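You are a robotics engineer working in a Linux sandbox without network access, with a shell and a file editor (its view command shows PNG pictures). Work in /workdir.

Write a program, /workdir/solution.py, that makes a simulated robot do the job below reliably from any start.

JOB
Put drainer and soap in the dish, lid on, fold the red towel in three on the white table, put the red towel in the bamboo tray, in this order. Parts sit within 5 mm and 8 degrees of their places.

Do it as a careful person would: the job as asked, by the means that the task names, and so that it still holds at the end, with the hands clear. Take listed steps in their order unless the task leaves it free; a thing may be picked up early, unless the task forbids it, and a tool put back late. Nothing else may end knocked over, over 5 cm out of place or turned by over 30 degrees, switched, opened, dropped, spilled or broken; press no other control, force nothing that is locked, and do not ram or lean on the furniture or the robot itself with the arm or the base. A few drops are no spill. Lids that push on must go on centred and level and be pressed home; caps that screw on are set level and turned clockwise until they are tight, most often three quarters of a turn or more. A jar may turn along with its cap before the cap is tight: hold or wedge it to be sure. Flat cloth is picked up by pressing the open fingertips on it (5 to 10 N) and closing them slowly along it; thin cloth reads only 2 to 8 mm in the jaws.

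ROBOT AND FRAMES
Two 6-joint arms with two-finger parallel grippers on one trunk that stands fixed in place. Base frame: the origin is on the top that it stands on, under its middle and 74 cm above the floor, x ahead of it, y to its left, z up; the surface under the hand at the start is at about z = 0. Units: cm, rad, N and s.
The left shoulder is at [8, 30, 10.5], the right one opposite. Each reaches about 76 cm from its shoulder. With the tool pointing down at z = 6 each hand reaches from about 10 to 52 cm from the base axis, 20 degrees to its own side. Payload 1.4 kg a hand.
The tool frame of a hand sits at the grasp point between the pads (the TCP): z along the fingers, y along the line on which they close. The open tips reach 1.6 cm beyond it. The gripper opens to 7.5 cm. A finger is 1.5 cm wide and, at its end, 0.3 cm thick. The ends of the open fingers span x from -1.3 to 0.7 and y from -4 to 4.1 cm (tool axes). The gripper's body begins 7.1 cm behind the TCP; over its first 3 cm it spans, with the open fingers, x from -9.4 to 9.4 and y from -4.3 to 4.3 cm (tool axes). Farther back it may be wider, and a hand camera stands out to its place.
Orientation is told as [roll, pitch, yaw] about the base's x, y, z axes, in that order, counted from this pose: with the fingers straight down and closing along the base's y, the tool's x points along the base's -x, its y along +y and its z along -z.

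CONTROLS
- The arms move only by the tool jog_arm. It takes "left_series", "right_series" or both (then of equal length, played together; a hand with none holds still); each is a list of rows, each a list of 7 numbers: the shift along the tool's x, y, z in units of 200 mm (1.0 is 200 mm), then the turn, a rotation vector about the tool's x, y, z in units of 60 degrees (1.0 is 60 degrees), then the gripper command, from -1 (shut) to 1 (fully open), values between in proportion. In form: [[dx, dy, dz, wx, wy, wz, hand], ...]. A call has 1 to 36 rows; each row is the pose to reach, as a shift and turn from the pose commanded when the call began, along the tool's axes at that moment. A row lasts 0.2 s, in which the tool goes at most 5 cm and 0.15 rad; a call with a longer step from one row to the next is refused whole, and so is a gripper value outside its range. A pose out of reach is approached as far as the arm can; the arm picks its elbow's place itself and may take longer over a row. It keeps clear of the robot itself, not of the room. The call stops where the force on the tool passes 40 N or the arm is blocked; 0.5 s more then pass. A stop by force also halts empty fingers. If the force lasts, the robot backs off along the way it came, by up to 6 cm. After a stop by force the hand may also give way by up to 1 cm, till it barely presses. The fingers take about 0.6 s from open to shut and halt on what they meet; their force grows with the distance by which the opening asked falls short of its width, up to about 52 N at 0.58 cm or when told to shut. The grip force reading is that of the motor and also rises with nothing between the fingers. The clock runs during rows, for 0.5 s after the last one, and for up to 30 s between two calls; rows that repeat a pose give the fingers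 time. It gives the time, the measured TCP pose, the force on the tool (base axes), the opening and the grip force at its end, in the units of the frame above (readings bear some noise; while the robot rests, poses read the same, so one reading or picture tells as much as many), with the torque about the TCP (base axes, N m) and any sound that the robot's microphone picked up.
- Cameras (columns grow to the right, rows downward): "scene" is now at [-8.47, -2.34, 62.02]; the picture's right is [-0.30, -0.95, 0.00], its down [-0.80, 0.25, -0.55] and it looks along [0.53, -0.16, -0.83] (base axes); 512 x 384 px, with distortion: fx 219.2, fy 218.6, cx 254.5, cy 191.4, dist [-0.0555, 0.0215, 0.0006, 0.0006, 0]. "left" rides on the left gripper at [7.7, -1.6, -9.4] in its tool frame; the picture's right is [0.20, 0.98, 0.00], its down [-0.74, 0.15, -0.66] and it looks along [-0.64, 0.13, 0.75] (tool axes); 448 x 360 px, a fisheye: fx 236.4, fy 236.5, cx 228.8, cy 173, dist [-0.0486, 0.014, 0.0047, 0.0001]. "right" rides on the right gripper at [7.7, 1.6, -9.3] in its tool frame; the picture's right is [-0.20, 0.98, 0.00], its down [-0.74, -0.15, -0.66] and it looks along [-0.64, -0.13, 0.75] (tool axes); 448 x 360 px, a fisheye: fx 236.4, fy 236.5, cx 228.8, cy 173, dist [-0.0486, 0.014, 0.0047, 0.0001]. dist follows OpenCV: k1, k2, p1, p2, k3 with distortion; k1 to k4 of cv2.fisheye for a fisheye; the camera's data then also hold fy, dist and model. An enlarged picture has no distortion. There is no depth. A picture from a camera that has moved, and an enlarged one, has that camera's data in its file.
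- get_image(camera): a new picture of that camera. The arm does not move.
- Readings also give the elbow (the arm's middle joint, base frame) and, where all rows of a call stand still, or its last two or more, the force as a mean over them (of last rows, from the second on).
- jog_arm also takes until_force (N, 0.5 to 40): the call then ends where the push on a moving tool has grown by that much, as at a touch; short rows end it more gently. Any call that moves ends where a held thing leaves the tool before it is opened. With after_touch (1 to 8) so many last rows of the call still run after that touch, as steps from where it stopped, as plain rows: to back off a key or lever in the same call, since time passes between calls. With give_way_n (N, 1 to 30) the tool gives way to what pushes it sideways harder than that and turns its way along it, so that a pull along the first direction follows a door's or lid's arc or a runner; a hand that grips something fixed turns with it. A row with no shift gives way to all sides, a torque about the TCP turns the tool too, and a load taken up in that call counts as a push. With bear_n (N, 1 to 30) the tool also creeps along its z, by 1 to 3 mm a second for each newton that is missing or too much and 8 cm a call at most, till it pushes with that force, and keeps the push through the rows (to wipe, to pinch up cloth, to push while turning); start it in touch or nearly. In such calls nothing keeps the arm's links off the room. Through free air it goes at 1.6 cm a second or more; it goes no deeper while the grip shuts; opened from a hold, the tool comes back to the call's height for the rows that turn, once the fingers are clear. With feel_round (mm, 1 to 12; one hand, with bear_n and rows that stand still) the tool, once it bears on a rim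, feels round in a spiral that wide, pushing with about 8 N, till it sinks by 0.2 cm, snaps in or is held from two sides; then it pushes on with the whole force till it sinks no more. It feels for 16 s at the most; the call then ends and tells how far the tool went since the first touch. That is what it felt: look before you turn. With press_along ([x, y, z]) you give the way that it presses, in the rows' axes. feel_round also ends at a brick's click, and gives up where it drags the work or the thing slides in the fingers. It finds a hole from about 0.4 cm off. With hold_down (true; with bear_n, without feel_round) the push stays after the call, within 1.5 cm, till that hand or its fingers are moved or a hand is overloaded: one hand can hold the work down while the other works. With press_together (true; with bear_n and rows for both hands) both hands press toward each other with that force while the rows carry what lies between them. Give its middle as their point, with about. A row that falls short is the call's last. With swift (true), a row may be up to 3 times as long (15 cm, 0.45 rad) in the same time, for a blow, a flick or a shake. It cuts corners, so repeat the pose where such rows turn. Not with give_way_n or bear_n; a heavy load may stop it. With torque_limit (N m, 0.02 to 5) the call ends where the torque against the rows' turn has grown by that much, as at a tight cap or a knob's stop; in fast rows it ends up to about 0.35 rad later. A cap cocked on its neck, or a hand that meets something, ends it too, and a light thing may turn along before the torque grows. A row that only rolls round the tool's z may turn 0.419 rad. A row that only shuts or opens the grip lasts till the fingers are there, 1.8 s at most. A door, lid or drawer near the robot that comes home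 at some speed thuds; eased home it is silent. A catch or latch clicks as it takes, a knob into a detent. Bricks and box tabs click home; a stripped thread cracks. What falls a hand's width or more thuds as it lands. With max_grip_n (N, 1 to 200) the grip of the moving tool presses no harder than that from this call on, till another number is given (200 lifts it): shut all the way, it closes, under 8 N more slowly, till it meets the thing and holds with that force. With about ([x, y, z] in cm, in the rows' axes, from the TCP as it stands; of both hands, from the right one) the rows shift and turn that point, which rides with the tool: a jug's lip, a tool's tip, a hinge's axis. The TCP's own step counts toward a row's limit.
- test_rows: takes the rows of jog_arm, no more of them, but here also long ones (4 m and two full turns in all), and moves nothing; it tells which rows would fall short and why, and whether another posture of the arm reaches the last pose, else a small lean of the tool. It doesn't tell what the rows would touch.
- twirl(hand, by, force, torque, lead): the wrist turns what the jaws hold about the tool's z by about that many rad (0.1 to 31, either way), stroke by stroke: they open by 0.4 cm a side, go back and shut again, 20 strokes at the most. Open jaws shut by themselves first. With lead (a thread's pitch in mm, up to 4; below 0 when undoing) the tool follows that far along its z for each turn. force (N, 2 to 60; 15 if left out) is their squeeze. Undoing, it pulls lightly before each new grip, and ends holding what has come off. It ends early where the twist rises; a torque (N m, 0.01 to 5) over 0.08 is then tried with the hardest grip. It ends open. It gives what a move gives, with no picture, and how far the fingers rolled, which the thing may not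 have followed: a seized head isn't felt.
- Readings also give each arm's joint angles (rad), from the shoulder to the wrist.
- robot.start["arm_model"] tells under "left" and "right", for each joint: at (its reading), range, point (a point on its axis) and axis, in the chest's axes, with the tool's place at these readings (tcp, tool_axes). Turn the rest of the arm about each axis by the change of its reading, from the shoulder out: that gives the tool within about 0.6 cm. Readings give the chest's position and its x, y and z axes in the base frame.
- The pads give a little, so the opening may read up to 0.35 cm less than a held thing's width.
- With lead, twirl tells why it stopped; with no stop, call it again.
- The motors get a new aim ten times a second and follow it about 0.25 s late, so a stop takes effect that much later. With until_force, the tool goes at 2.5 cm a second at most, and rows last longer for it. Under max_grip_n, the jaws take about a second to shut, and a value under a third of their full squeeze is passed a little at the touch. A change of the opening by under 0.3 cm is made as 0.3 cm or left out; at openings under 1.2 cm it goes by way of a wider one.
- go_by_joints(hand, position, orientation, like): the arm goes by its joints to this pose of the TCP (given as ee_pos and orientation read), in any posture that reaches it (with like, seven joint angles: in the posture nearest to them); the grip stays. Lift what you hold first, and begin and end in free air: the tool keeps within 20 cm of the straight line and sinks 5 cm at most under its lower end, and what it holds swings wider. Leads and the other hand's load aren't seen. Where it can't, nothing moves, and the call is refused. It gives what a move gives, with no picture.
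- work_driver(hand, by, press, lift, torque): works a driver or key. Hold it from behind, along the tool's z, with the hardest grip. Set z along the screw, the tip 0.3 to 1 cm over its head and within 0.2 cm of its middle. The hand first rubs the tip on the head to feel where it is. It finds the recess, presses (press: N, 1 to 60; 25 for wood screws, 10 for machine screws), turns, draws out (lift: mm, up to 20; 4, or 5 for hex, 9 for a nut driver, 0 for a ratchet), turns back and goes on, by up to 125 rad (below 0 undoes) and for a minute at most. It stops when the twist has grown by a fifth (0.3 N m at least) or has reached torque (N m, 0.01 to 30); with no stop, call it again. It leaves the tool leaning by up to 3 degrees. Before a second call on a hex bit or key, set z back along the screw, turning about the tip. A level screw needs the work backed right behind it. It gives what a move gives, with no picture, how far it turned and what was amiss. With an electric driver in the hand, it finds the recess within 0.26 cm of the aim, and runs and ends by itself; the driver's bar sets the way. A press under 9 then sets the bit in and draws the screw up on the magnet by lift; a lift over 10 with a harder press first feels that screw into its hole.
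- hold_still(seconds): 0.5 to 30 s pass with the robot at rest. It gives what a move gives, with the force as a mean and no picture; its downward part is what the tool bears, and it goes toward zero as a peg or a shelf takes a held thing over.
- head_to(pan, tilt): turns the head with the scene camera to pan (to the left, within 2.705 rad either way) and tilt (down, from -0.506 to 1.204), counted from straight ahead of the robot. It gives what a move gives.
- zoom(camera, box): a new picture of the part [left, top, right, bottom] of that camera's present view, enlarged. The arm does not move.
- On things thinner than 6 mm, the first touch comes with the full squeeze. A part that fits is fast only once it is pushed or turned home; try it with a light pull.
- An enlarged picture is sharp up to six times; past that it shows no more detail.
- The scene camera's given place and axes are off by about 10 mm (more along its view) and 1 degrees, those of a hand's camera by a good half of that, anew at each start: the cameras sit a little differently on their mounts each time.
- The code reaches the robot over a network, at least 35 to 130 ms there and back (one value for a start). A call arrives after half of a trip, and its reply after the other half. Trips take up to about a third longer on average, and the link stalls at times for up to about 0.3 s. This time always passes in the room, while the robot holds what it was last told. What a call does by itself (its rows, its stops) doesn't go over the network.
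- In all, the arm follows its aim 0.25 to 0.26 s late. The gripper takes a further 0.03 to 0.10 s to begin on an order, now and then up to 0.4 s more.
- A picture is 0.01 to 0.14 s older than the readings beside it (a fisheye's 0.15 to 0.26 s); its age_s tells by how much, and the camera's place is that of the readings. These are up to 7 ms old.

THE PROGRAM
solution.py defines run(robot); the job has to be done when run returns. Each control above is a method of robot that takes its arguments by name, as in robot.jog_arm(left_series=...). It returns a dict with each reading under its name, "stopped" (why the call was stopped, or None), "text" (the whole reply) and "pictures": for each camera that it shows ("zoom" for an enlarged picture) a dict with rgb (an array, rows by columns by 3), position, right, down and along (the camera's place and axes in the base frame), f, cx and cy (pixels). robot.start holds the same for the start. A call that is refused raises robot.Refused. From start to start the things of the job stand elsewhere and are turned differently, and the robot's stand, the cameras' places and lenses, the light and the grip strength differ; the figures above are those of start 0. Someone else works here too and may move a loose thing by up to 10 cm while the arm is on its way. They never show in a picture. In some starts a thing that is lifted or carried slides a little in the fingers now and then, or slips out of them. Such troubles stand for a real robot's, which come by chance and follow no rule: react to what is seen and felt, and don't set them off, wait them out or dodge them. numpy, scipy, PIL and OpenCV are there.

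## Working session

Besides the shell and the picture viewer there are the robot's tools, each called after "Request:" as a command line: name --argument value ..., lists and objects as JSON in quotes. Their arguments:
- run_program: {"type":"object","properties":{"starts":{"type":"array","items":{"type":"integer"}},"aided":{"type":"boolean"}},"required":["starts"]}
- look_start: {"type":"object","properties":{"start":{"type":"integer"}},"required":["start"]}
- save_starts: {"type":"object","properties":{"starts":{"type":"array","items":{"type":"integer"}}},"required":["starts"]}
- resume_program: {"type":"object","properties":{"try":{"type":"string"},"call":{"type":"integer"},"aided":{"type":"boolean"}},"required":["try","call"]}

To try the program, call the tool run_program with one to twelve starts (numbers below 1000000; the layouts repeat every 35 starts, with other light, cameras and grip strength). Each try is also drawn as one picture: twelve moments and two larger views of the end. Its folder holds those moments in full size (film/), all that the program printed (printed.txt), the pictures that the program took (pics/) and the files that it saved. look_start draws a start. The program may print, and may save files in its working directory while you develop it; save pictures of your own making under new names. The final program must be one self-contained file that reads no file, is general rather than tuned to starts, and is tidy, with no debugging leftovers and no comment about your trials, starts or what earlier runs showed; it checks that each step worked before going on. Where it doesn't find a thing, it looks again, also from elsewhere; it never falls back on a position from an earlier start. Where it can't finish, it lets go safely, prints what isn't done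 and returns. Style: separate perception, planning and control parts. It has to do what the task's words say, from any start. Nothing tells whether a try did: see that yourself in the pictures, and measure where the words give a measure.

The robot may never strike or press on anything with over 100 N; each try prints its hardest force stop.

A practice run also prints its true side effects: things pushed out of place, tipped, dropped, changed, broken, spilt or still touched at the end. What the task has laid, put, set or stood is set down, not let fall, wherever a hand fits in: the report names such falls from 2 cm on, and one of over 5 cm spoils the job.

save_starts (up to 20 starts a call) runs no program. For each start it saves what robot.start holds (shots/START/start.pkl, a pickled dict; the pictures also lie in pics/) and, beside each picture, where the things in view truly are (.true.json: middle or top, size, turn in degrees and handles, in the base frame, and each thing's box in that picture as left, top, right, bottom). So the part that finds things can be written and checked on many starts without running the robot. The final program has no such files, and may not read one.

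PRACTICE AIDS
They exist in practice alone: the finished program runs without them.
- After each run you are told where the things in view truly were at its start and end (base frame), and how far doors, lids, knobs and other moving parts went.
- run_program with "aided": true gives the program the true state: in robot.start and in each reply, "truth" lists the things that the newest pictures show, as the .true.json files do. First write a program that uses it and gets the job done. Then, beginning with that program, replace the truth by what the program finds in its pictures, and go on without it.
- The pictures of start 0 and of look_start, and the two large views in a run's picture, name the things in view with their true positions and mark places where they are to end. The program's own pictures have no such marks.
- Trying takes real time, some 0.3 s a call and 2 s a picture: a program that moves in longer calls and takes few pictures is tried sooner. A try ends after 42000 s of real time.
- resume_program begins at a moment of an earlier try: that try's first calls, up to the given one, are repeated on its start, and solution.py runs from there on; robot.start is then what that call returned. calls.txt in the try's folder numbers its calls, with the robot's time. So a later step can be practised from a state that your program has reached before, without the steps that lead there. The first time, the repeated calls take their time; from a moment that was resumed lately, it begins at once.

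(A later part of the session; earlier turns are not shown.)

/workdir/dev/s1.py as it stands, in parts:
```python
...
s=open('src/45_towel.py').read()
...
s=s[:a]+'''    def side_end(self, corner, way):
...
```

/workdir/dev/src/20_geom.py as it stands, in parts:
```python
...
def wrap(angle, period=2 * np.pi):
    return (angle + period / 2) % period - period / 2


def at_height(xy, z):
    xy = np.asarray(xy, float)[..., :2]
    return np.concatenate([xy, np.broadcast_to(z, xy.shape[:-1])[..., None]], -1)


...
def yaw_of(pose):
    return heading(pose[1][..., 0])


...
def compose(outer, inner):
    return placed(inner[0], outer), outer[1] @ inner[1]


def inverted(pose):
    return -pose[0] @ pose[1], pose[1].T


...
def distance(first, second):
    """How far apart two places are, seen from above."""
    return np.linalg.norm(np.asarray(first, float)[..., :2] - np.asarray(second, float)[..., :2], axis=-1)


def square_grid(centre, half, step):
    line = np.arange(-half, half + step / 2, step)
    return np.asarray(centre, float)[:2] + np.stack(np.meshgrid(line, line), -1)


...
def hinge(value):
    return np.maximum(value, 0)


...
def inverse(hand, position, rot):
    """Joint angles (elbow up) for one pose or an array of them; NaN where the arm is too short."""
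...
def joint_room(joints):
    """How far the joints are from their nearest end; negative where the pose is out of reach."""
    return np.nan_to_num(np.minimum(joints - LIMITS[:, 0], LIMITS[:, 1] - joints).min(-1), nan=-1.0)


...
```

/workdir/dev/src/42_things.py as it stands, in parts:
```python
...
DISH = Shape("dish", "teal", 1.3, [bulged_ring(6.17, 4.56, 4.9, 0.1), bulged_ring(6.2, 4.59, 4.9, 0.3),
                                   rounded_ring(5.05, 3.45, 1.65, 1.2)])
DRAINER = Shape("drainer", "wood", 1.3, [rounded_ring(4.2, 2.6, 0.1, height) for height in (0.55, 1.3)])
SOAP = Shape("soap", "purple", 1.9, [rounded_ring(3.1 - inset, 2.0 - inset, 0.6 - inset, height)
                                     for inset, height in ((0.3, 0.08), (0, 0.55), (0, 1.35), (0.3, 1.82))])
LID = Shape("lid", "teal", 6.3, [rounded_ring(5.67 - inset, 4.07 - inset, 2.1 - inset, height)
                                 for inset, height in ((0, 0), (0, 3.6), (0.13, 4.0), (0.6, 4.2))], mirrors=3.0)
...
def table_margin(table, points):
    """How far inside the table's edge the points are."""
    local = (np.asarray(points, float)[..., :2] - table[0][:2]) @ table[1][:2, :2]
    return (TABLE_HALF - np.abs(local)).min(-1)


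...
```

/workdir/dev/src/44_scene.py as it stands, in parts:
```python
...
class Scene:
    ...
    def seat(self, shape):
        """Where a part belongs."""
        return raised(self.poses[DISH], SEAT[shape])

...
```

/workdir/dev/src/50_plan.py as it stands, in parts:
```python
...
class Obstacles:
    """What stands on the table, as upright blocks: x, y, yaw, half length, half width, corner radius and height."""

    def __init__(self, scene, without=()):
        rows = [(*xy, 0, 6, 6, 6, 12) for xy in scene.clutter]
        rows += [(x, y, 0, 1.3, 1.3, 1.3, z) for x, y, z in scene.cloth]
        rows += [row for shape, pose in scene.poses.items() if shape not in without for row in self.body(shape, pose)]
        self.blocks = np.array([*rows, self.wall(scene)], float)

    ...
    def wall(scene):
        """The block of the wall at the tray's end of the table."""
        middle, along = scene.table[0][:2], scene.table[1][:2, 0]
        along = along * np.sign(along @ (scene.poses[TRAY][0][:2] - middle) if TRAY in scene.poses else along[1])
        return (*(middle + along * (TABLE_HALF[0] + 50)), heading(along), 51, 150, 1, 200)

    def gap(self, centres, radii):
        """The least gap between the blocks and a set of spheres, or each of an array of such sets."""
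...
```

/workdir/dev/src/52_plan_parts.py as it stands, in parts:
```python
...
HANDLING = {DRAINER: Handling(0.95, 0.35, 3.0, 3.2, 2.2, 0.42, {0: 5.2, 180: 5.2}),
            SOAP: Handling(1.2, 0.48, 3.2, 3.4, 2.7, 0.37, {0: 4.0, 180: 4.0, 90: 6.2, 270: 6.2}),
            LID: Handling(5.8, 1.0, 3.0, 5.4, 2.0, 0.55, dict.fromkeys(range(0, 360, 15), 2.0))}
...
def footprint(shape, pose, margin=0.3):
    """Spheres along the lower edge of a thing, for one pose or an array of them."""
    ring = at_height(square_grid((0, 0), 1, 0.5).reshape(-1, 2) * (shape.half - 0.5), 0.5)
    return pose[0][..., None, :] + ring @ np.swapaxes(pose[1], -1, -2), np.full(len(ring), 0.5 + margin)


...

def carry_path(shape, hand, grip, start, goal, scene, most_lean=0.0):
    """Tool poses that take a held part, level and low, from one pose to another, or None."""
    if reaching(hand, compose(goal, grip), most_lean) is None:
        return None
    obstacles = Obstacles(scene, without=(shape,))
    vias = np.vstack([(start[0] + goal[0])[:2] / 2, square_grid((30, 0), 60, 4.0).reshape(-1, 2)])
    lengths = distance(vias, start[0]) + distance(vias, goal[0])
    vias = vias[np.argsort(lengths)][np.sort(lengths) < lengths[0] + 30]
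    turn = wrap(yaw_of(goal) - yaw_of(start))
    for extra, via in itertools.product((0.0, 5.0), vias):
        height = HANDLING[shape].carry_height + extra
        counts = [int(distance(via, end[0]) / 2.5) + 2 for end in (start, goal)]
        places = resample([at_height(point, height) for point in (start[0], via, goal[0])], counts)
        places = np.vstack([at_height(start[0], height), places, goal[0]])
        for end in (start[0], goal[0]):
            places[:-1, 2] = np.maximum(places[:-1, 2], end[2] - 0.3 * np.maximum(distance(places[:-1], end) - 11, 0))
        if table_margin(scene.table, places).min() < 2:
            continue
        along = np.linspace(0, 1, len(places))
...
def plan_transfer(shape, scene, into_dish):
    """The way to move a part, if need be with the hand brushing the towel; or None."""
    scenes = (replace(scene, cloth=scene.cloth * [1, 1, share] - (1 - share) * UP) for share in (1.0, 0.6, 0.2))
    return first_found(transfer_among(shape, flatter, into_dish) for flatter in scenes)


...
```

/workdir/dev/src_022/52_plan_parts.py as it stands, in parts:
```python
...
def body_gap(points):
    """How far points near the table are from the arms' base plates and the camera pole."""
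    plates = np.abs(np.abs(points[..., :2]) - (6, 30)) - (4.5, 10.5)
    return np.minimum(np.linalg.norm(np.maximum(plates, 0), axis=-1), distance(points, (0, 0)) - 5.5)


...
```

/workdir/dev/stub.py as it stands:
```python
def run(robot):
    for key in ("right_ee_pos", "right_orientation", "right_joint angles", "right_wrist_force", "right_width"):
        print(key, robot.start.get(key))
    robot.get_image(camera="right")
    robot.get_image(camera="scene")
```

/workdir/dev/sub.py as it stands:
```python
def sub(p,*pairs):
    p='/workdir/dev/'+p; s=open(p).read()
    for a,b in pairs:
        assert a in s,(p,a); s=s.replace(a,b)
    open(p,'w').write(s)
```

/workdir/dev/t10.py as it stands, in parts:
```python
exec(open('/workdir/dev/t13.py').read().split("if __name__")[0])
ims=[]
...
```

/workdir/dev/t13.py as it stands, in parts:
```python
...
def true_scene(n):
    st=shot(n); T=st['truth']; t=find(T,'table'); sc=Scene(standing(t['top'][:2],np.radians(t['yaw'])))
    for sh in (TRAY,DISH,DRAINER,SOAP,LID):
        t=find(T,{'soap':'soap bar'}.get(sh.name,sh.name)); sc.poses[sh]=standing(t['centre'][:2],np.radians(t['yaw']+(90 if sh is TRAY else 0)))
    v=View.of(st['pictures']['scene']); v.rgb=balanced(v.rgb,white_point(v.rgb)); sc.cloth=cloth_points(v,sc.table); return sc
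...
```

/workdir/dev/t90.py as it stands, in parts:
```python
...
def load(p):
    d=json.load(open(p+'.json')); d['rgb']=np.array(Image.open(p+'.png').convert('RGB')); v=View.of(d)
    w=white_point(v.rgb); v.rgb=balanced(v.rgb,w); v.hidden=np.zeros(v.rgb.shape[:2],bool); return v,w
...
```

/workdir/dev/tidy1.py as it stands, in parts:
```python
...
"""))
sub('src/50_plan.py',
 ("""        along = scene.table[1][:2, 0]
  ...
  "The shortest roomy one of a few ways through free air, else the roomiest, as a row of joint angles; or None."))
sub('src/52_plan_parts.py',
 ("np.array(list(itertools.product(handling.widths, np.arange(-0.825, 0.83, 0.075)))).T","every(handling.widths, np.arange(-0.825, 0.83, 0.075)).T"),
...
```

```bash
cd /workdir/dev; sed -n 1,110p src/44_scene.py; cat src/70_run.py; cat final.py; ls *.sh build* 2>/dev/null
```

```text
# ======================================================================================================================
# Perception: the scene
# ======================================================================================================================

ALL_TURNS = np.radians(np.arange(0, 180, 10))
IN_AIR = np.array([1.5, 1.5, 1.0, 0.05, 0.05, 0.1])
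ASKEW = np.array([1.5, 1.5, 1.0, 0.13, 0.13, 0.15])
FIRST_SIGHT = np.array([1.5, 1.5, 0.45, 0.03, 0.03, 0.1])
NEXT_SIGHT = np.array([1.0, 1.0, 0.15, 0.02, 0.02, 0.05])
REVISITED = np.array([0.6, 0.6, 0.12, 0.008, 0.008, 0.03])
IN_HAND = np.array([0.5, 0.5, 0.4, 0.04, 0.04, 0.05])
PROPPED = np.array([1.5, 1.5, 0.3, 0.1, 0.1, 0.15])
# The share of its outline that has to agree before a thing can't be mistaken; the lid's is much like the dish's.
BEYOND_DOUBT = {TRAY: 0.7, LID: 0.95, DISH: 0.85, SOAP: 0.8, DRAINER: 0.7}
NOT_SEEN = (None, 0.5)


@dataclass
class Scene:
    """What is known of the table top: the things' poses, other tall things, and points of the towel with its height."""
    table: tuple
    poses: dict = field(default_factory=dict)
    clutter: list = field(default_factory=list)
    cloth: np.ndarray = field(default_factory=lambda: np.zeros((0, 3)))
    failed_grips: list = field(default_factory=list)  # places on the tray's rim, in the tray's frame

    def rest_height(self, shape, xy):
        return SEAT[shape] if shape in SEAT and DISH in self.poses and self.within_rim(xy) else 0.0

    def seat(self, shape):
        """Where a part belongs."""
        return raised(self.poses[DISH], SEAT[shape])

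    def seat_error(self, shape):
        """How a part is off its place: in x, in y and in its turn."""
        pose, seat = self.poses[shape], self.seat(shape)
        return np.append((pose[0] - seat[0])[:2], wrap(yaw_of(pose) - yaw_of(seat), np.pi))

    def within_rim(self, xy):
        return np.all(np.abs(placed(at_height(xy, 0.0), inverted(self.poses[DISH]))[:2]) < DISH.half - 1.2)

    def in_dish(self, shape):
        return self.within_rim(self.poses[shape][0])

    def on_dish(self, shape):
        """Whether any of the part lies over the dish."""
        points = placed(0.9 * shape.points, compose(inverted(self.poses[DISH]), self.poses[shape]))
        return np.all(np.abs(points[:, :2]) < DISH.half - 0.5, 1).any()


def confusing(view, shape, poses, margin=0.25):
    """The part of a picture in which other things cover this one's outline or blend with it."""
    mask = np.zeros(view.rgb.shape[:2], bool)
    for other, pose in poses.items():
        above = shape in poses and pose[0][2] + other.height > poses[shape][0][2] + shape.height + 0.2
        if other is not shape and (above or other.material == shape.material) and view.sees(pose[0], -200):
            mask |= silhouette(view, other, pose, margin)
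    return mask


def around(pose, shape, margin):
    return placed(shape.points * (1 + margin / np.append(shape.half, shape.height)), pose)


def fit_on_table(view, shape, pose, scene, reach, turns):
    hidden = confusing(view, shape, {**scene.poses, shape: pose})
    pose, _ = search_outline(view, shape, pose, reach, turns, hidden)
    pose = standing(pose[0], yaw_of(pose), scene.rest_height(shape, pose[0]))
    reaches = (2.0, 1.0, 0.6) if shape is TRAY else (0.9, 0.5, 0.3, 0.25)
    pose, agrees, visible = fit_outline(view, shape, pose, ON_TABLE, hidden, reaches)
    score = agrees * min(visible / 0.2, 1) * (table_margin(scene.table, pose[0]) > 0.5)
    return standing(pose[0], yaw_of(pose), pose[0][2]), score


def best_fit(*fits):
    return max(fits, key=lambda fit: fit[1])


def fit_propped(view, shape, xy, scene):
    """Like `fit_on_table`, for a part with one side up on the dish. The pose is a level one with the same middle."""
    hidden, fits = confusing(view, shape, {**scene.poses, shape: standing(xy, 0.0, DISH.height)}), []
    axis = np.cross(at_height(unit(scene.poses[DISH][0][:2] - xy), 0.0), UP)
    for lean in (0.14, 0.3):
        starts = [(at_height(xy, lean * shape.half[0]), rotation_matrix(lean * axis) @ turn_about(2, turn))
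                  for turn in ALL_TURNS]
        pose, _ = best_fit(*(search_outline(view, shape, start, 2.5, hidden=hidden) for start in starts))
        pose, agrees, visible = fit_outline(view, shape, pose, PROPPED, hidden, (0.9, 0.5, 0.3, 0.25))
        middle = placed(shape.height / 2 * UP, pose)
        fits.append((standing(middle, yaw_of(pose), middle[2] - shape.height / 2), agrees * min(visible / 0.4, 1)))
    return best_fit(*fits)


def find_thing(eyes, camera, whole, shape, scene):
    """Looks for a thing where it was last seen, then wherever its colour shows. Gives its pose and a score."""
    best = NOT_SEEN
    if shape in scene.poses:
        last = scene.poses[shape]
        last = standing(last[0], yaw_of(last), scene.rest_height(shape, last[0]))
        view = eyes.enlarge(camera, whole, around(last, shape, 2.5))
        pose, score = fit_on_table(view, shape, last, scene, 1.0, (-0.12, 0.0, 0.12))
        best = best_fit(best, (pose, score + 0.1 * (score > 0.55 and distance(pose[0], last[0]) < 1.5)))
    others = {other: pose for other, pose in scene.poses.items() if other.material == shape.material}
    size, taken = 16 if shape is TRAY else 5, confusing(whole, shape, others, 5.0 if camera in HANDS else 0.25)
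    for xy in patches(whole, scene.table, shape.material, size, 1.0, taken)[:4]:
        if best[1] > BEYOND_DOUBT[shape]:
            break
        view = eyes.enlarge(camera, whole, at_height(square_grid(xy, shape.half[0] + 5, 2), 1.0))
        from_dish = distance(xy, scene.poses[DISH][0]) if shape in SEAT and DISH in scene.poses else np.inf


# ======================================================================================================================
# The job as a whole
# ======================================================================================================================

class Job:
    """Takes the steps in their order and tells what is left undone."""

    def __init__(self, robot):
        self.place = Workplace(robot)
        self.undone = []

    def attempt(self, step, what):
        try:
            step()
        except Failed as reason:
            self.undone.append(f"{what}: {reason}")
            return False
        return True

    def run(self):
        if not self.attempt(self.place.begin, "the whole job"):
            return self.undone
        if self.attempt(self.assemble_dish, "the soap dish, and so the towel"):
            lid = self.place.scene.poses[LID]
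            self.attempt(self.put_towel_away, "the towel")
            self.attempt(partial(self.check_lid, lid), "the soap dish")
        self.attempt(self.place.park, "drawing the hands back")
        return self.undone

    def assemble_dish(self):
        self.place.survey(THINGS)
        Assembly(self.place).run()
        note('PARTS', [truth_error(s) for s in Assembly.ORDER])

    def put_towel_away(self):
        sliding = Sliding(self.place)
        folding = Folding(self.place, sliding)
        for _ in range(2):
            try:
                folding.run()
            finally:
                self.attempt(sliding.put_back, "putting the tray back")
            if folding.stowed(folding.look()):
                return
        raise Failed("it does not stay folded in the tray")

    def check_lid(self, seated):
        """If the lid is not where it was put on, sees whether the dish went with it, and else puts it on again."""
        scene, assembly = self.place.scene, Assembly(self.place)
        self.place.survey((LID,))
        if distance(scene.poses[LID][0], seated[0]) > 2.0:
            self.place.survey((LID, DISH))
            scene.poses.update({shape: scene.seat(shape) for shape in (DRAINER, SOAP)})
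            if not assembly.still_seated(LID):
                assembly.run(seated=2)


def run(robot):
    undone = Job(robot).run()
    note('END', undone)
    print("Not done: " + "; ".join(undone) + "." if undone else "The job is done.")
import glob,re,subprocess
text=''.join(open(f).read() for f in sorted(glob.glob('/workdir/dev/src/*.py')))
lines=[l for l in text.split('\n') if not re.match(r'\s*(note|keep_fit|keep_towel|keep_hands|keep_scene|keep_under)\(',l)]
for k,l in enumerate(lines):
    if l.strip()=='except Failed as reason:' and 'reason' not in lines[k+1]: lines[k]=l.replace(' as reason','')
text=re.sub(r'\n{4,}','\n\n\n','\n'.join(lines))
open('/workdir/solution.py','w').write(text); subprocess.run('python3 -m py_compile /workdir/solution.py',shell=True)
print(len(text.split('\n')),'lines;',sum(len(l)>120 for l in text.split('\n')),'over 120')
last.sh
mk.sh
rel.sh
sum.sh
var.sh
```

```bash
cd /workdir; cp dev/stub.py solution.py
```

```text
(no output)
```

Request:
resume_program --try "119_start693" --call 52

```text
start 693: the program ran to its end; ended at 45 s after 2 calls; force stops 0; side effects: none; picture: runs/134_start693/film.png
truly, at the start (base frame, cm): teal soap dish middle [23.2, -22.3, 0.7], turned 86.0 degrees; slatted soap drainer middle [33.8, -9.9, 0.7], turned 153.0 degrees; purple soap bar middle [15.5, 3.0, 1.0], turned -143.0 degrees; teal china lid middle [12.3, -8.9, 3.2], turned 68.0 degrees; red towel middle [38.9, 11.1, 2.0], its own corners [[53.1, 12.9, 1.2], [38.3, 18.2, 0.3], [30.9, 18.2, 3.1], [39.3, -2.3, 0.3]], 27% lying open; white table top [26.3, 22.7, 0.0], turned 58.0 degrees; bamboo tray inside top [47.0, 55.8, 0.6], turned 71.0 degrees; bamboo tray middle [47.0, 55.8, 1.4], turned 71.0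 degrees
truly, at the end (base frame, cm): teal soap dish middle [23.2, -22.3, 0.7], turned 86.0 degrees; slatted soap drainer middle [23.0, -22.5, 1.3], turned -92.0 degrees; purple soap bar middle [15.4, 2.8, 1.0], turned -143.0 degrees; teal china lid middle [12.3, -8.9, 3.2], turned 68.0 degrees; red towel middle [38.9, 11.1, 2.0], its own corners [[53.1, 12.9, 1.2], [38.3, 18.2, 0.3], [30.9, 18.2, 3.1], [39.3, -2.3, 0.3]], 27% lying open; white table top [26.3, 22.7, 0.0], turned 58.0 degrees; bamboo tray inside top [47.0, 55.8, 0.6], turned 71.0 degrees
right_ee_pos [16.87, 1.34, 5.26]
right_orientation [-0.059, 0.033, 0.691]
right_joint angles [1.192, 0.459, 0.0, 1.555, 1.187, 1.607, 0.501]
right_wrist_force [0.8, -0.6, -2.7]
right_width 4.0
```

Request:
resume_program --try "119_start693" --call 54

```text
start 693: the program ran to its end; ended at 50 s after 2 calls; force stops 0; side effects: welcome soap is still touched; picture: runs/135_start693/film.png
truly, at the start (base frame, cm): teal soap dish middle [23.2, -22.3, 0.7], turned 86.0 degrees; slatted soap drainer middle [33.8, -9.9, 0.7], turned 153.0 degrees; purple soap bar middle [15.5, 3.0, 1.0], turned -143.0 degrees; teal china lid middle [12.3, -8.9, 3.2], turned 68.0 degrees; red towel middle [38.9, 11.1, 2.0], its own corners [[53.1, 12.9, 1.2], [38.3, 18.2, 0.3], [30.9, 18.2, 3.1], [39.3, -2.3, 0.3]], 27% lying open; white table top [26.3, 22.7, 0.0], turned 58.0 degrees; bamboo tray inside top [47.0, 55.8, 0.6], turned 71.0 degrees; bamboo tray middle [47.0, 55.8, 1.4], turned 71.0 degrees
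truly, at the end (base frame, cm): teal soap dish middle [23.2, -22.3, 0.7], turned 86.0 degrees; slatted soap drainer middle [23.0, -22.5, 1.3], turned -92.0 degrees; purple soap bar middle [22.5, -21.3, 4.9], turned -96.0 degrees; teal china lid middle [11.6, -11.6, 3.2], turned 45.0 degrees; red towel middle [38.9, 11.1, 2.0], its own corners [[53.1, 12.9, 1.2], [38.3, 18.2, 0.3], [30.9, 18.2, 3.1], [39.3, -2.3, 0.3]], 27% lying open; white table top [26.3, 22.7, 0.0], turned 58.0 degrees; bamboo tray inside top [47.0, 55.8, 0.6], turned 71.0 degrees
right_ee_pos [23.15, -22.53, 6.29]
right_orientation [0.005, -0.007, 1.508]
right_joint angles [0.592, -0.206, 0.0, 2.257, 1.091, 1.562, -0.918]
right_wrist_force [3.2, 1.5, 0.3]
right_width 3.92
```

```bash
cd /workdir; cp dev/final_119.py solution.py; cd dev; cat lib.py; grep -n "def stow" -A48 src/62_job_towel.py; grep -n "LAY_IN" -B1 -A3 src/54_plan_towel.py src/56_plan_tray.py | head -60; grep -n "^LID\|^DISH\|^SOAP\|^DRAINER" -A2 src/*.py; grep -n "def square_grid" -A6 src/*.py; grep -n "def distance" -A4 src/*.py
```

```text
import glob,pickle,json,sys,os
sys.path.insert(0,'/workdir/dev')
for _f in sorted(glob.glob('/workdir/dev/'+os.environ.get('SRC','src')+'/*.py')): exec(compile(open(_f).read(),_f,'exec'))
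from tile import tile
np.set_printoptions(precision=2,suppress=True,linewidth=170)
def note(*a): pass
def shot(n):
    s=pickle.load(open(f'/workdir/shots/{n}/start.pkl','rb')); s['truth']=json.load(open(f'/workdir/shots/{n}/pics/000_scene.true.json'))['things']; return s
def rpose(r,h): return np.array(r[h+'_ee_pos']),Rotation.from_euler('xyz',r[h+'_orientation']).as_matrix()@DOWN
def bgr(v): return np.ascontiguousarray(v.rgb[...,::-1])
def dots(im,P,c=(0,255,255),r=1):
    for p in np.reshape(P,(-1,2)):
        if np.all(np.abs(p)<5000): cv2.circle(im,tuple((p*16).astype(int).tolist()),int(r*16),c,-1,cv2.LINE_AA,4)
def poly(im,P,c=(0,255,255),closed=True): cv2.polylines(im,[(np.clip(P,-3000,3000)*16).astype(np.int32)],closed,c,1,cv2.LINE_AA,4)
def label(im,t): cv2.putText(im,str(t),(3,14),0,0.5,(0,0,0),3); cv2.putText(im,str(t),(3,14),0,0.5,(0,255,255),1); return im
def show(ims,cols,w=None): cv2.imwrite('/workdir/dev/t.png',tile(ims,cols,w))
def runlog(d):
    st,log=pickle.load(open(f'/workdir/runs/{d}/log.pkl','rb'))
    for e in log:
        for p in e[-1].get('pictures',{}).values():
            if p['rgb'].ndim<3: p['rgb']=cv2.imdecode(p['rgb'],1)
    return st,log
def u8(v): return np.ascontiguousarray((np.clip(v.rgb,0,1)*255).astype(np.uint8)[...,::-1])
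def find(T,key): return next((t for t in T if key in t['name'] and 'inside' not in t['name']),None)
def keep_fit(*a): pass
def truth_error(s): return None
106:    def stowed(self, towel):
107-        return self.laid_in(towel) and not towel.turned_back()
108-
109-    def advance(self, towel, setbacks):
110-        """Does the next step. After several setbacks in a row, it turns to other ways than the best one."""
111-        on_table = towel.outside(self.scene.poses[TRAY]) > 0.9
112-        if self.folded is not None and towel.is_stack() and on_table and setbacks < 5:
113-            return self.stow(towel)
114-        slide = on_table and setbacks < 2 and plan_clearing(self.scene)
115-        if slide:
116-            return self.sliding.slide(*slide)
117-        moves, self.folded = list(itertools.islice(self.options(towel), max(setbacks % 5, 1))), None
118-        if not moves:
119-            raise Failed("the towel's corners are out of reach")
120-        return self.fold(moves[-1]) if moves[-1].stroke is FOLD else self.spread(moves[-1])
121-
122-    def options(self, towel):
123-        """Ways to go on, the best first.
124-
125-        A towel that has come apart in the tray is taken out by its lowest layer. One that has been lifted before is
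126-        least tangled where it hung lowest.
127-        """
128-        loose = [corner for corner in towel.corners if distance_from(self.dropped, corner.tip) > 12]
129-        if self.laid_in(towel):
130-            yield from plan_spreads(towel.likely_edges(towel.corners_toward(self.folded)), self.scene, nip=WITHIN_EDGE)
131-        yield from plan_folds(towel, self.scene)
132-        yield from plan_spreads(towel.likely_edges(loose), self.scene)
133-        yield from plan_spreads(towel.straight_sides(self.dropped), self.scene, slack=2.0)
134-        yield from plan_tugs(loose, self.scene)
135-        yield from plan_spreads(towel.open_edges(), self.scene)
136-        yield from plan_tugs(towel.corners, self.scene)
137-
138-    def look(self):
139-        self.scene.poses = {shape: self.scene.poses[shape] for shape in (TRAY, LID)}
140-        self.place.survey((), (TRAY, LID))
141-        self.scene.poses[DISH] = standing(self.scene.poses[LID][0], yaw_of(self.scene.poses[LID]))
142-        if len(self.scene.cloth) < 10:
143-            raise Failed("the towel is nowhere to be seen")
144-        middle = (self.scene.cloth.min(0) + self.scene.cloth.max(0)) / 2
145-        view = self.eyes.enlarge("scene", self.eyes.look("scene"), middle + (self.scene.cloth - middle) * 1.35)
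146-        towel, self.head = Towel(view, middle), view.position
147-        keep_towel(view, towel)
148-        return towel
149-
150-    def spread(self, move):
151-        self.take(move)
152-        self.stroke(move.site, move.stroke)
153-        self.release(0.0)
154-
--
183:    def stow(self, towel):
184-        """Lays the folded towel in the tray or, if that is out of reach, fetches it."""
185-        middle, along, _, width = towel.box()
186-        across = self.folded + wrap(along + np.pi / 2 - self.folded, np.pi)
187-        move, slide = plan_stow(np.array([*middle, across, width - 0.5]), self.scene)
188-        if slide:
189-            return self.sliding.slide(*slide)
190-        self.take(move)
191-        self.hold.half = -distance(*(tip_of(self.arms.pose(hand)) for hand in HANDS)) / 2
192-        self.stroke(move.site, LAY_IN)
193-        self.folded = self.yaw
194-        self.release(0.5, 6.0)
195-
196-    def take(self, move):
197-        """Pinches the cloth up with each hand; a hand that comes up empty, or misses a layer, tries again."""
198-        pinches = {hand: replace(pinch, floor=self.floors[hand]) for hand, pinch in move.pinches.items()}
199-        for hand, pinch in pinches.items():
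200-            note('pinch', hand, pinch.spot, np.arccos(-pinch.rot[2, 2]), pinch.cost)
201-            self.place.travel(hand, inverse(hand, *hover_pose(hand, pinch, CLOTH_HOVER)), OPEN)
202-        self.hold, self.yaw, self.hung, hands = move.hold, move.yaw, False, list(pinches)
203-        for tries_left in range(4 if move.stroke is LAY_IN else 2, -1, -1):
204-            pinches.update(self.pinch_up({hand: pinches[hand] for hand in hands}))
205-            hands = [hand for hand, pinch in pinches.items()
206-                     if self.arms.width(hand) < (pinch.nip if tries_left else AT_EDGE).thickness]
207-            if not hands and tries_left and move.stroke is LAY_IN:
208-                hands = self.layers_missed(pinches)
209-            if not hands:
210-                self.doubted = False
211-                return
212-        raise Failed("the fingers get no hold of the towel")
213-
214-    def pinch_up(self, pinches):
215-        """Aims, presses, shuts and lifts; gives the pinches as they were aimed."""
216-        self.hover(pinches)
217-        pinches = {hand: self.aimed(hand, pinch) for hand, pinch in pinches.items()}
218-        self.hover(pinches)
219-        self.press(pinches)
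220-        note('pressed', {hand: (tip_of(self.arms.pose(hand)) - at_height(pinch.spot, 0), self.arms.reading[hand + '_wrist_force']) for hand, pinch in pinches.items()})
221-        self.arms.set_jaws(pinches, 0.0)
222-        self.hold_at(pinches, 1.0, LIFTED)
223-        note('lifted', {hand: self.arms.width(hand) for hand in pinches})
224-        keep_hands(self.eyes, pinches, 'lifted')
225-        return pinches
226-
227-    def hover(self, pinches):
228-        self.arms.settle({hand: looking_pose(hand, pinch) for hand, pinch in pinches.items()})
229-
230-    def hold_at(self, pinches, *heights):
231-        self.arms.follow({hand: [holding_pose(hand, pinch, height) for height in heights]
src/54_plan_towel.py-46-FOLD = TOUCH_DOWN + FIRST_LAYER + ZIGZAG
src/54_plan_towel.py:47:LAY_IN = [[(3, 20)], [(-7.5, 15.5)], [(-5.2, 12), (-1.8, 8.9), (2.6, 6.2)]]
src/54_plan_towel.py-48-TUG = [[(-8, 38)], [(4, 51)], [(-1, 45), (-26, 15), (-27, 5)]]
src/54_plan_towel.py-49-SPREAD_ENDS = [SPREAD[1][0], *SPREAD[2][-2:]]
src/54_plan_towel.py-50-
--
src/56_plan_tray.py-50-    sites[:, 2] = to_robot + wrap(sites[:, 2] - to_robot, np.pi)
src/56_plan_tray.py:51:    reach = np.max([distance(at_site(sites, LAY_IN[1][0][0], SIDE[hand] * CARRY_HALF), arm_base(hand))
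src/56_plan_tray.py-52-                    for hand in HANDS], 0)
src/56_plan_tray.py-53-    near = (reach < np.where(cost > 0, 71, 74)) & (reach > 50 * (cost > 0))
src/56_plan_tray.py-54-    sites, cost, reach = sites[near], cost[near], reach[near]
--
src/56_plan_tray.py-83-def laying_strain(hand, sites, half, grips):
src/56_plan_tray.py:84:    return (strain(hand, sites, [LAY_IN[0][0], LAY_IN[1][0]], half, grips, HANGING) +
src/56_plan_tray.py:85:            strain(hand, sites, LAY_IN[2][-1:], half, grips, REACHING))
src/56_plan_tray.py-86-
src/56_plan_tray.py-87-
src/56_plan_tray.py-88-def tray_path(scene, berth, stack=None):
--
src/56_plan_tray.py-172-        hold = Hold(grips_of(pinches), half, HANGING, REACHING, most_twist=0.65)
src/56_plan_tray.py:173:        for move in first_workable(then, pinches, stack[2], hold, [site], LAY_IN):
src/56_plan_tray.py-174-            note('stow', half, costs[0, index], site, [np.arccos(-p.rot[2, 2]) for p in pinches.values()])
src/56_plan_tray.py-175-            return move, slide
src/56_plan_tray.py-176-    return None
src/42_things.py:30:DISH = Shape("dish", "teal", 1.3, [bulged_ring(6.17, 4.56, 4.9, 0.1), bulged_ring(6.2, 4.59, 4.9, 0.3),
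src/42_things.py-31-                                   rounded_ring(5.05, 3.45, 1.65, 1.2)])
src/42_things.py:32:DRAINER = Shape("drainer", "wood", 1.3, [rounded_ring(4.2, 2.6, 0.1, height) for height in (0.55, 1.3)])
src/42_things.py:33:SOAP = Shape("soap", "purple", 1.9, [rounded_ring(3.1 - inset, 2.0 - inset, 0.6 - inset, height)
src/42_things.py-34-                                     for inset, height in ((0.3, 0.08), (0, 0.55), (0, 1.35), (0.3, 1.82))])
src/42_things.py:35:LID = Shape("lid", "teal", 6.3, [rounded_ring(5.67 - inset, 4.07 - inset, 2.1 - inset, height)
src/42_things.py-36-                                 for inset, height in ((0, 0), (0, 3.6), (0.13, 4.0), (0.6, 4.2))], mirrors=3.0)
src/42_things.py-37-TRAY = Shape("tray", "wood", 2.8, [rounded_ring(18.5 - inset, 12.5 - inset, 1.6 - inset, height)
src/20_geom.py:116:def square_grid(centre, half, step):
src/20_geom.py-117-    line = np.arange(-half, half + step / 2, step)
src/20_geom.py-118-    return np.asarray(centre, float)[:2] + np.stack(np.meshgrid(line, line), -1)
src/20_geom.py-119-
src/20_geom.py-120-
src/20_geom.py-121-def every(*choices):
src/20_geom.py-122-    """All combinations of one value from each of these, a row for each."""
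src/20_geom.py:111:def distance(first, second):
src/20_geom.py-112-    """How far apart two places are, seen from above."""
src/20_geom.py-113-    return np.linalg.norm(np.asarray(first, float)[..., :2] - np.asarray(second, float)[..., :2], axis=-1)
src/20_geom.py-114-
src/20_geom.py-115-
--
src/45_towel.py:43:def distance_from(places, point):
src/45_towel.py-44-    """How far a point is from the line between two places, or from one; without any, a towel's length."""
src/45_towel.py-45-    return distance(np.linspace(places[0], places[-1], 9), point).min() if places else LENGTH
src/45_towel.py-46-
src/45_towel.py-47-
```

```bash
cd /workdir/dev; diff -rq src src_119 | grep -v pycache; python3 - <<'E'
from sub import sub
sub('src/52_plan_parts.py',
('''def carry_path(shape, hand, grip, start, goal, scene, most_lean=0.0):
''','''def detours(shape, start, goal, scene):
    """Places by way of which a part may be carried; first those of short ways with room to spare at the sides."""
    vias = np.vstack([(start + goal)[:2] / 2, square_grid((30, 0), 60, 4.0).reshape(-1, 2)])
    vias = vias[distance(vias, start) + distance(vias, goal) < distance(start, goal) + 30]
    tall = Obstacles(scene, without=(shape,), taller_than=HANDLING[shape].carry_height - 0.5)
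    wanted, cost = np.linalg.norm(shape.half) + 2.5, np.zeros(len(vias))
    for end in (start, goal):
        leg = at_height(np.linspace(end[:2], vias, 16), 0.0)
        room = np.min([tall.gap(leg[..., None, :], np.zeros(1)), body_gap(leg), table_margin(scene.table, leg)], 0)
        cost += distance(vias, end) * (1 + 0.5 * np.mean(hinge(wanted - room) ** 2, 0))
    return vias[np.argsort(cost)]


def carry_path(shape, hand, grip, start, goal, scene, most_lean=0.0):
'''),
('''    vias = np.vstack([(start[0] + goal[0])[:2] / 2, square_grid((30, 0), 60, 4.0).reshape(-1, 2)])
    lengths = distance(vias, start[0]) + distance(vias, goal[0])
    vias = vias[np.argsort(lengths)][np.sort(lengths) < lengths[0] + 30]
    turn = wrap(yaw_of(goal) - yaw_of(start))
    for extra, via in itertools.product((0.0, 5.0), vias):
''','''    turn = wrap(yaw_of(goal) - yaw_of(start))
    for extra, via in itertools.product((0.0, 5.0), detours(shape, start[0], goal[0], scene)):
'''))
sub('src/50_plan.py',
('def __init__(self, scene, without=()):','def __init__(self, scene, without=(), taller_than=-np.inf):'),
('self.blocks = np.array([*rows, self.wall(scene)], float)','self.blocks = np.array([row for row in (*rows, self.wall(scene)) if row[-1] > taller_than], float)'))
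E
grep -n "def body_gap" -A8 src/*.py; grep -n "def table_margin" -A6 src/*.py; grep -ln "plan_transfer" t*.py; ls ../shots | wc -l; nproc; f=$(grep -ln "plan_transfer" t*.py | head -1); cat $f
```

```text
src/20_geom.py:268:def body_gap(points):
src/20_geom.py-269-    """How far points near the table are from the arms' base plates and the camera pole."""
src/20_geom.py-270-    plates = np.abs(np.abs(points[..., :2]) - (6, 30)) - (4.5, 10.5)
src/20_geom.py-271-    return np.minimum(np.linalg.norm(np.maximum(plates, 0), axis=-1), distance(points, (0, 0)) - 5.5)
src/20_geom.py-272-
src/20_geom.py-273-
src/20_geom.py-274-def own_gap(spheres):
src/20_geom.py-275-    """The least gap between an arm's hand and its own base, and between the arm and the camera pole."""
src/20_geom.py-276-    centres, radii = spheres
src/42_things.py:181:def table_margin(table, points):
src/42_things.py-182-    """How far inside the table's edge the points are."""
src/42_things.py-183-    local = (np.asarray(points, float)[..., :2] - table[0][:2]) @ table[1][:2, :2]
src/42_things.py-184-    return (TABLE_HALF - np.abs(local)).min(-1)
src/42_things.py-185-
src/42_things.py-186-
src/42_things.py-187-def patches(view, table, material, size, height, without=False):
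t13.py
t38.py
80
2
exec(open('/workdir/dev/lib.py').read())
import time
def true_scene(n):
    st=shot(n); T=st['truth']; t=find(T,'table'); sc=Scene(standing(t['top'][:2],np.radians(t['yaw'])))
    for sh in (TRAY,DISH,DRAINER,SOAP,LID):
        t=find(T,{'soap':'soap bar'}.get(sh.name,sh.name)); sc.poses[sh]=standing(t['centre'][:2],np.radians(t['yaw']+(90 if sh is TRAY else 0)))
    v=View.of(st['pictures']['scene']); v.rgb=balanced(v.rgb,white_point(v.rgb)); sc.cloth=cloth_points(v,sc.table); return sc
if __name__=='__main__':
  for n in range(35):
    sc=true_scene(n); line=f'{n} cloth {len(sc.cloth)}'; t0=time.time()
    for sh in (DRAINER,SOAP,LID):
        line+=f' | {sh.name[:3]}'
        for k in range(3):
            tr=plan_transfer(sh,sc,True)
            
            line+=f' {tr.hand[0].upper()} t{np.arccos(-tr.grip[1][2,2]):.2f} w{tr.width}'+('' if tr.into_dish else f' via{tr.goal[0][:2].round()}'); sc.poses[sh]=tr.goal
            if tr.into_dish: break
        sc.poses[sh]=sc.seat(sh)
    print(line,f'{time.time()-t0:.1f}s',flush=True)
```

```bash
cd /workdir/dev; cat > t144.py <<'E'
__name__='x'
exec(open('/workdir/dev/t13.py').read())
rows=[]
for n in range(35):
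    sc=true_scene(n)
    for sh in (DRAINER,SOAP,LID):
        for k in range(3):
            t0=time.process_time(); tr=plan_transfer(sh,sc,True)
            if not tr: rows.append((n,sh.name,k,None)); break
            H=HANDLING[sh]; s=sc.poses[sh]
            st=(at_height(s[0],H.over_dish if distance(s[0],sc.poses[DISH][0])<12 else H.carry_height),s[1])
            path=carry_path(sh,tr.hand,tr.grip,st,(at_height(tr.goal[0],H.over_dish if tr.into_dish else H.carry_height),tr.goal[1]),tr.scene,0.12)
            P=[compose(p,inverted(tr.grip)) for p in path]; X=np.array([p[0] for p in P]); R=np.array([p[1] for p in P])
            g=9.0
            if sh is not LID:
                ob=Obstacles(replace(sc,poses={LID:sc.poses[LID]},cloth=np.zeros((0,3))))
                g=ob.gap(*footprint(sh,(at_height(X,-20.),R),0.)).min()
            rows.append((n,sh.name,k,(tr.hand,g,np.linalg.norm(np.diff(X[:,:2],axis=0),axis=1).sum(),X[:,2].max(),min(joint_room(inverse(tr.hand,*p)) for p in path),time.process_time()-t0)))
            sc.poses[sh]=tr.goal
            if tr.into_dish: break
        sc.poses[sh]=sc.seat(sh)
pickle.dump(rows,open('carry_'+os.environ.get('SRC','src')+'.pkl','wb'))
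E
(OMP_NUM_THREADS=1 SRC=src_119 timeout 280 python3 t144.py &  OMP_NUM_THREADS=1 timeout 280 python3 t144.py; wait)
python3 - <<'E'
import pickle,numpy as np
A,B=({r[:3]:r[3] for r in pickle.load(open(f'/workdir/dev/carry_{s}.pkl','rb'))} for s in('src_119','src'))
print(len(A),len(B),[k for k in A if not A[k]],[k for k in B if not B[k]])
f=lambda r:'%s gap %.1f len %.0f z %.1f room %.2f %.1fs'%r
for k in A:
    a,b=A[k],B.get(k)
    if a and b and (a[1]<2.5 or b[1]<2.5 or b[2]-a[2]>5 or abs(a[3]-b[3])>.1 or a[0]!=b[0]): print(k,f(a),'->',f(b))
for D in(A,B): print(np.mean([r[2] for r in D.values() if r]),sum(r[5] for r in D.values() if r),sum(r[4]<0.06 for r in D.values() if r))
E
```

```text
106 106 [] []
(1, 'lid', 0) right gap 9.0 len 33 z 5.4 room 0.13 0.3s -> right gap 9.0 len 38 z 5.4 room 0.07 0.3s
(2, 'drainer', 0) right gap 1.0 len 27 z 3.2 room 0.34 0.0s -> right gap 4.2 len 29 z 3.2 room 0.34 0.1s
(3, 'lid', 0) right gap 9.0 len 24 z 5.4 room 0.14 0.2s -> right gap 9.0 len 31 z 5.4 room 0.14 0.2s
(5, 'lid', 0) right gap 9.0 len 30 z 5.4 room 0.31 0.2s -> right gap 9.0 len 38 z 5.4 room 0.31 0.3s
(7, 'lid', 0) right gap 9.0 len 21 z 5.4 room 0.14 0.2s -> right gap 9.0 len 31 z 5.4 room 0.10 0.2s
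(8, 'lid', 0) right gap 9.0 len 27 z 5.4 room 0.14 0.3s -> right gap 9.0 len 36 z 5.4 room 0.14 0.3s
(10, 'lid', 0) right gap 9.0 len 25 z 5.4 room 0.28 0.2s -> right gap 9.0 len 38 z 5.4 room 0.22 0.2s
(11, 'lid', 0) right gap 9.0 len 22 z 5.4 room 0.22 0.2s -> right gap 9.0 len 36 z 5.7 room 0.09 0.2s
(12, 'drainer', 0) right gap 0.4 len 27 z 3.2 room 0.32 0.2s -> right gap 4.3 len 30 z 3.2 room 0.32 0.1s
(14, 'lid', 0) right gap 9.0 len 22 z 5.4 room 0.10 0.4s -> right gap 9.0 len 35 z 5.4 room 0.10 0.4s
(15, 'lid', 0) right gap 9.0 len 18 z 5.4 room 0.10 0.3s -> right gap 9.0 len 31 z 5.4 room 0.10 0.3s
(18, 'drainer', 0) right gap 1.4 len 33 z 3.2 room 0.36 0.4s -> right gap 2.5 len 35 z 3.2 room 0.36 0.1s
(19, 'lid', 0) right gap 9.0 len 36 z 5.4 room 0.34 0.2s -> right gap 9.0 len 45 z 5.4 room 0.10 0.2s
(21, 'soap', 0) right gap 1.4 len 36 z 3.4 room 0.24 0.3s -> right gap 3.7 len 38 z 3.4 room 0.24 0.1s
(23, 'lid', 0) right gap 9.0 len 18 z 5.4 room 0.15 0.2s -> right gap 9.0 len 36 z 5.4 room 0.15 0.2s
(24, 'lid', 0) right gap 9.0 len 27 z 5.4 room 0.10 0.2s -> right gap 9.0 len 34 z 5.4 room 0.10 0.2s
(25, 'drainer', 1) right gap 0.6 len 24 z 3.2 room 0.39 0.2s -> right gap 2.8 len 26 z 3.2 room 0.39 0.0s
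(25, 'lid', 0) right gap 9.0 len 19 z 5.4 room 0.15 0.2s -> right gap 9.0 len 37 z 5.7 room 0.06 0.2s
(28, 'soap', 0) right gap 0.7 len 28 z 3.4 room 0.40 0.5s -> right gap 2.1 len 31 z 3.4 room 0.40 0.1s
(29, 'lid', 0) right gap 9.0 len 21 z 5.4 room 0.15 0.2s -> right gap 9.0 len 37 z 5.4 room 0.15 0.2s
(32, 'lid', 0) right gap 9.0 len 19 z 5.4 room 0.21 0.3s -> right gap 9.0 len 25 z 5.4 room 0.20 0.3s
(33, 'lid', 0) right gap 9.0 len 35 z 5.4 room 0.46 0.1s -> right gap 9.0 len 41 z 5.4 room 0.46 0.2s
(34, 'soap', 0) right gap 0.5 len 35 z 3.4 room 0.38 0.0s -> right gap 4.4 len 37 z 3.4 room 0.38 0.1s
22.543437545965418 13.908795885000005 1
24.45660122662165 15.083518686000003 2
```

```bash
cd /workdir/dev; python3 - <<'E'
from sub import sub
sub('src/52_plan_parts.py',
('tall = Obstacles(scene, without=(shape,), taller_than','tall = Obstacles(scene, without=(shape, SOAP), taller_than'),
('np.linspace(end[:2], vias, 16), 0.0)','np.linspace(end[:2], vias, 41)[1::2], 0.0)'),
('room = np.min([tall.gap(leg[..., None, :], np.zeros(1)), body_gap(leg), table_margin(scene.table, leg)], 0)',
 'room = np.minimum(body_gap(leg), table_margin(scene.table, leg)) + 1.5\n        room = np.minimum(room, tall.gap(leg[..., None, :], np.zeros(1)))'))
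E
OMP_NUM_THREADS=1 timeout 280 python3 t144.py
python3 - <<'E'
import pickle,numpy as np
A,B=({r[:3]:r[3] for r in pickle.load(open(f'/workdir/dev/carry_{s}.pkl','rb'))} for s in('src_119','src'))
print(len(A),len(B),[k for k in A if not A[k]],[k for k in B if not B[k]])
f=lambda r:'%s gap %.1f len %.0f z %.1f room %.2f %.1fs'%r
for k in A:
    a,b=A[k],B.get(k)
    if a and b and (a[1]<2.5 or b[1]<2.5 or b[2]-a[2]>2 or abs(a[3]-b[3])>.1 or a[0]!=b[0] or (b[4]<0.08)): print(k,f(a),'->',f(b))
for D in(A,B): print(np.mean([r[2] for r in D.values() if r]),sum(r[5] for r in D.values() if r),sum(r[4]<0.06 for r in D.values() if r))
E
python3 final.py && python3 unused.py; diff final_119.py ../solution.py; ls ../runs | sed 's/.*start//' | sort -n | uniq | awk '$1>=697' | tr '\n' ' '
```

```text
106 106 [] []
(2, 'drainer', 0) right gap 1.0 len 27 z 3.2 room 0.34 0.0s -> right gap 4.2 len 29 z 3.2 room 0.34 0.1s
(12, 'drainer', 0) right gap 0.4 len 27 z 3.2 room 0.32 0.2s -> right gap 4.3 len 30 z 3.2 room 0.32 0.1s
(17, 'soap', 0) right gap 17.4 len 12 z 3.4 room 0.03 0.0s -> right gap 17.4 len 12 z 3.4 room 0.03 0.0s
(18, 'drainer', 0) right gap 1.4 len 33 z 3.2 room 0.36 0.4s -> right gap 2.5 len 35 z 3.2 room 0.36 0.1s
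(21, 'soap', 0) right gap 1.4 len 36 z 3.4 room 0.24 0.3s -> right gap 3.7 len 38 z 3.4 room 0.24 0.1s
(25, 'drainer', 1) right gap 0.6 len 24 z 3.2 room 0.39 0.2s -> right gap 2.8 len 26 z 3.2 room 0.39 0.0s
(28, 'soap', 0) right gap 0.7 len 28 z 3.4 room 0.40 0.5s -> right gap 2.1 len 31 z 3.4 room 0.40 0.1s
(34, 'soap', 0) right gap 0.5 len 35 z 3.4 room 0.38 0.0s -> right gap 4.4 len 37 z 3.4 room 0.38 0.1s
22.543437545965418 13.908795885000005 1
22.73398001176563 14.190950987000004 1
2991 lines; 0 over 120
UNDEFINED follow 370 ROW_TURN
UNDEFINED follow 370 ROW_SHIFT
[]
[(1560, 'def footprint(shape, pose, margin=0.3):'), (1607, 'feet = footprint(shape, (places, rots))'), (1681, 'return Obstacles(scene, without=(shape,)).gap(*footprint(shape, (at_height(position, -20.0) + shifts, rot), 0.'), (2990, 'print("Not done: " + "; ".join(undone) + "." if undone else "The job is done.")')]
1390c1390
<     def __init__(self, scene, without=()):
---
>     def __init__(self, scene, without=(), taller_than=-np.inf):
1394c1394
<         self.blocks = np.array([*rows, self.wall(scene)], float)
---
>         self.blocks = np.array([row for row in (*rows, self.wall(scene)) if row[-1] > taller_than], float)
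1570a1571,1584
> def detours(shape, start, goal, scene):
>     """Places by way of which a part may be carried; first those of short ways with room to spare at the sides."""
>     vias = np.vstack([(start + goal)[:2] / 2, square_grid((30, 0), 60, 4.0).reshape(-1, 2)])
>     vias = vias[distance(vias, start) + distance(vias, goal) < distance(start, goal) + 30]
>     tall = Obstacles(scene, without=(shape, SOAP), taller_than=HANDLING[shape].carry_height - 0.5)
>     wanted, cost = np.linalg.norm(shape.half) + 2.5, np.zeros(len(vias))
>     for end in (start, goal):
>         leg = at_height(np.linspace(end[:2], vias, 41)[1::2], 0.0)
>         room = np.minimum(body_gap(leg), table_margin(scene.table, leg)) + 1.5
>         room = np.minimum(room, tall.gap(leg[..., None, :], np.zeros(1)))
>         cost += distance(vias, end) * (1 + 0.5 * np.mean(hinge(wanted - room) ** 2, 0))
>     return vias[np.argsort(cost)]
> 
> 
1576,1578d1589
<     vias = np.vstack([(start[0] + goal[0])[:2] / 2, square_grid((30, 0), 60, 4.0).reshape(-1, 2)])
<     lengths = distance(vias, start[0]) + distance(vias, goal[0])
<     vias = vias[np.argsort(lengths)][np.sort(lengths) < lengths[0] + 30]
1580c1591
<     for extra, via in itertools.product((0.0, 5.0), vias):
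---
>     for extra, via in itertools.product((0.0, 5.0), detours(shape, start[0], goal[0], scene)):
710 715 1001 1002 1004 1007 1008 1009 1013 1014 1017 1018 1019 1023 1026 1027 1028 1030 1034 1035 1041 1042 1046 1047 1055 1058 1064 1065 1071 1076 1077 1098 1110 1116 1134 1328 1363 1398 1433 1468 1503 1538 1573 1608 
```

```bash
cd /workdir/dev; cp ../solution.py final_136.py; cp -r src src_136
```

```text
(no output)
```

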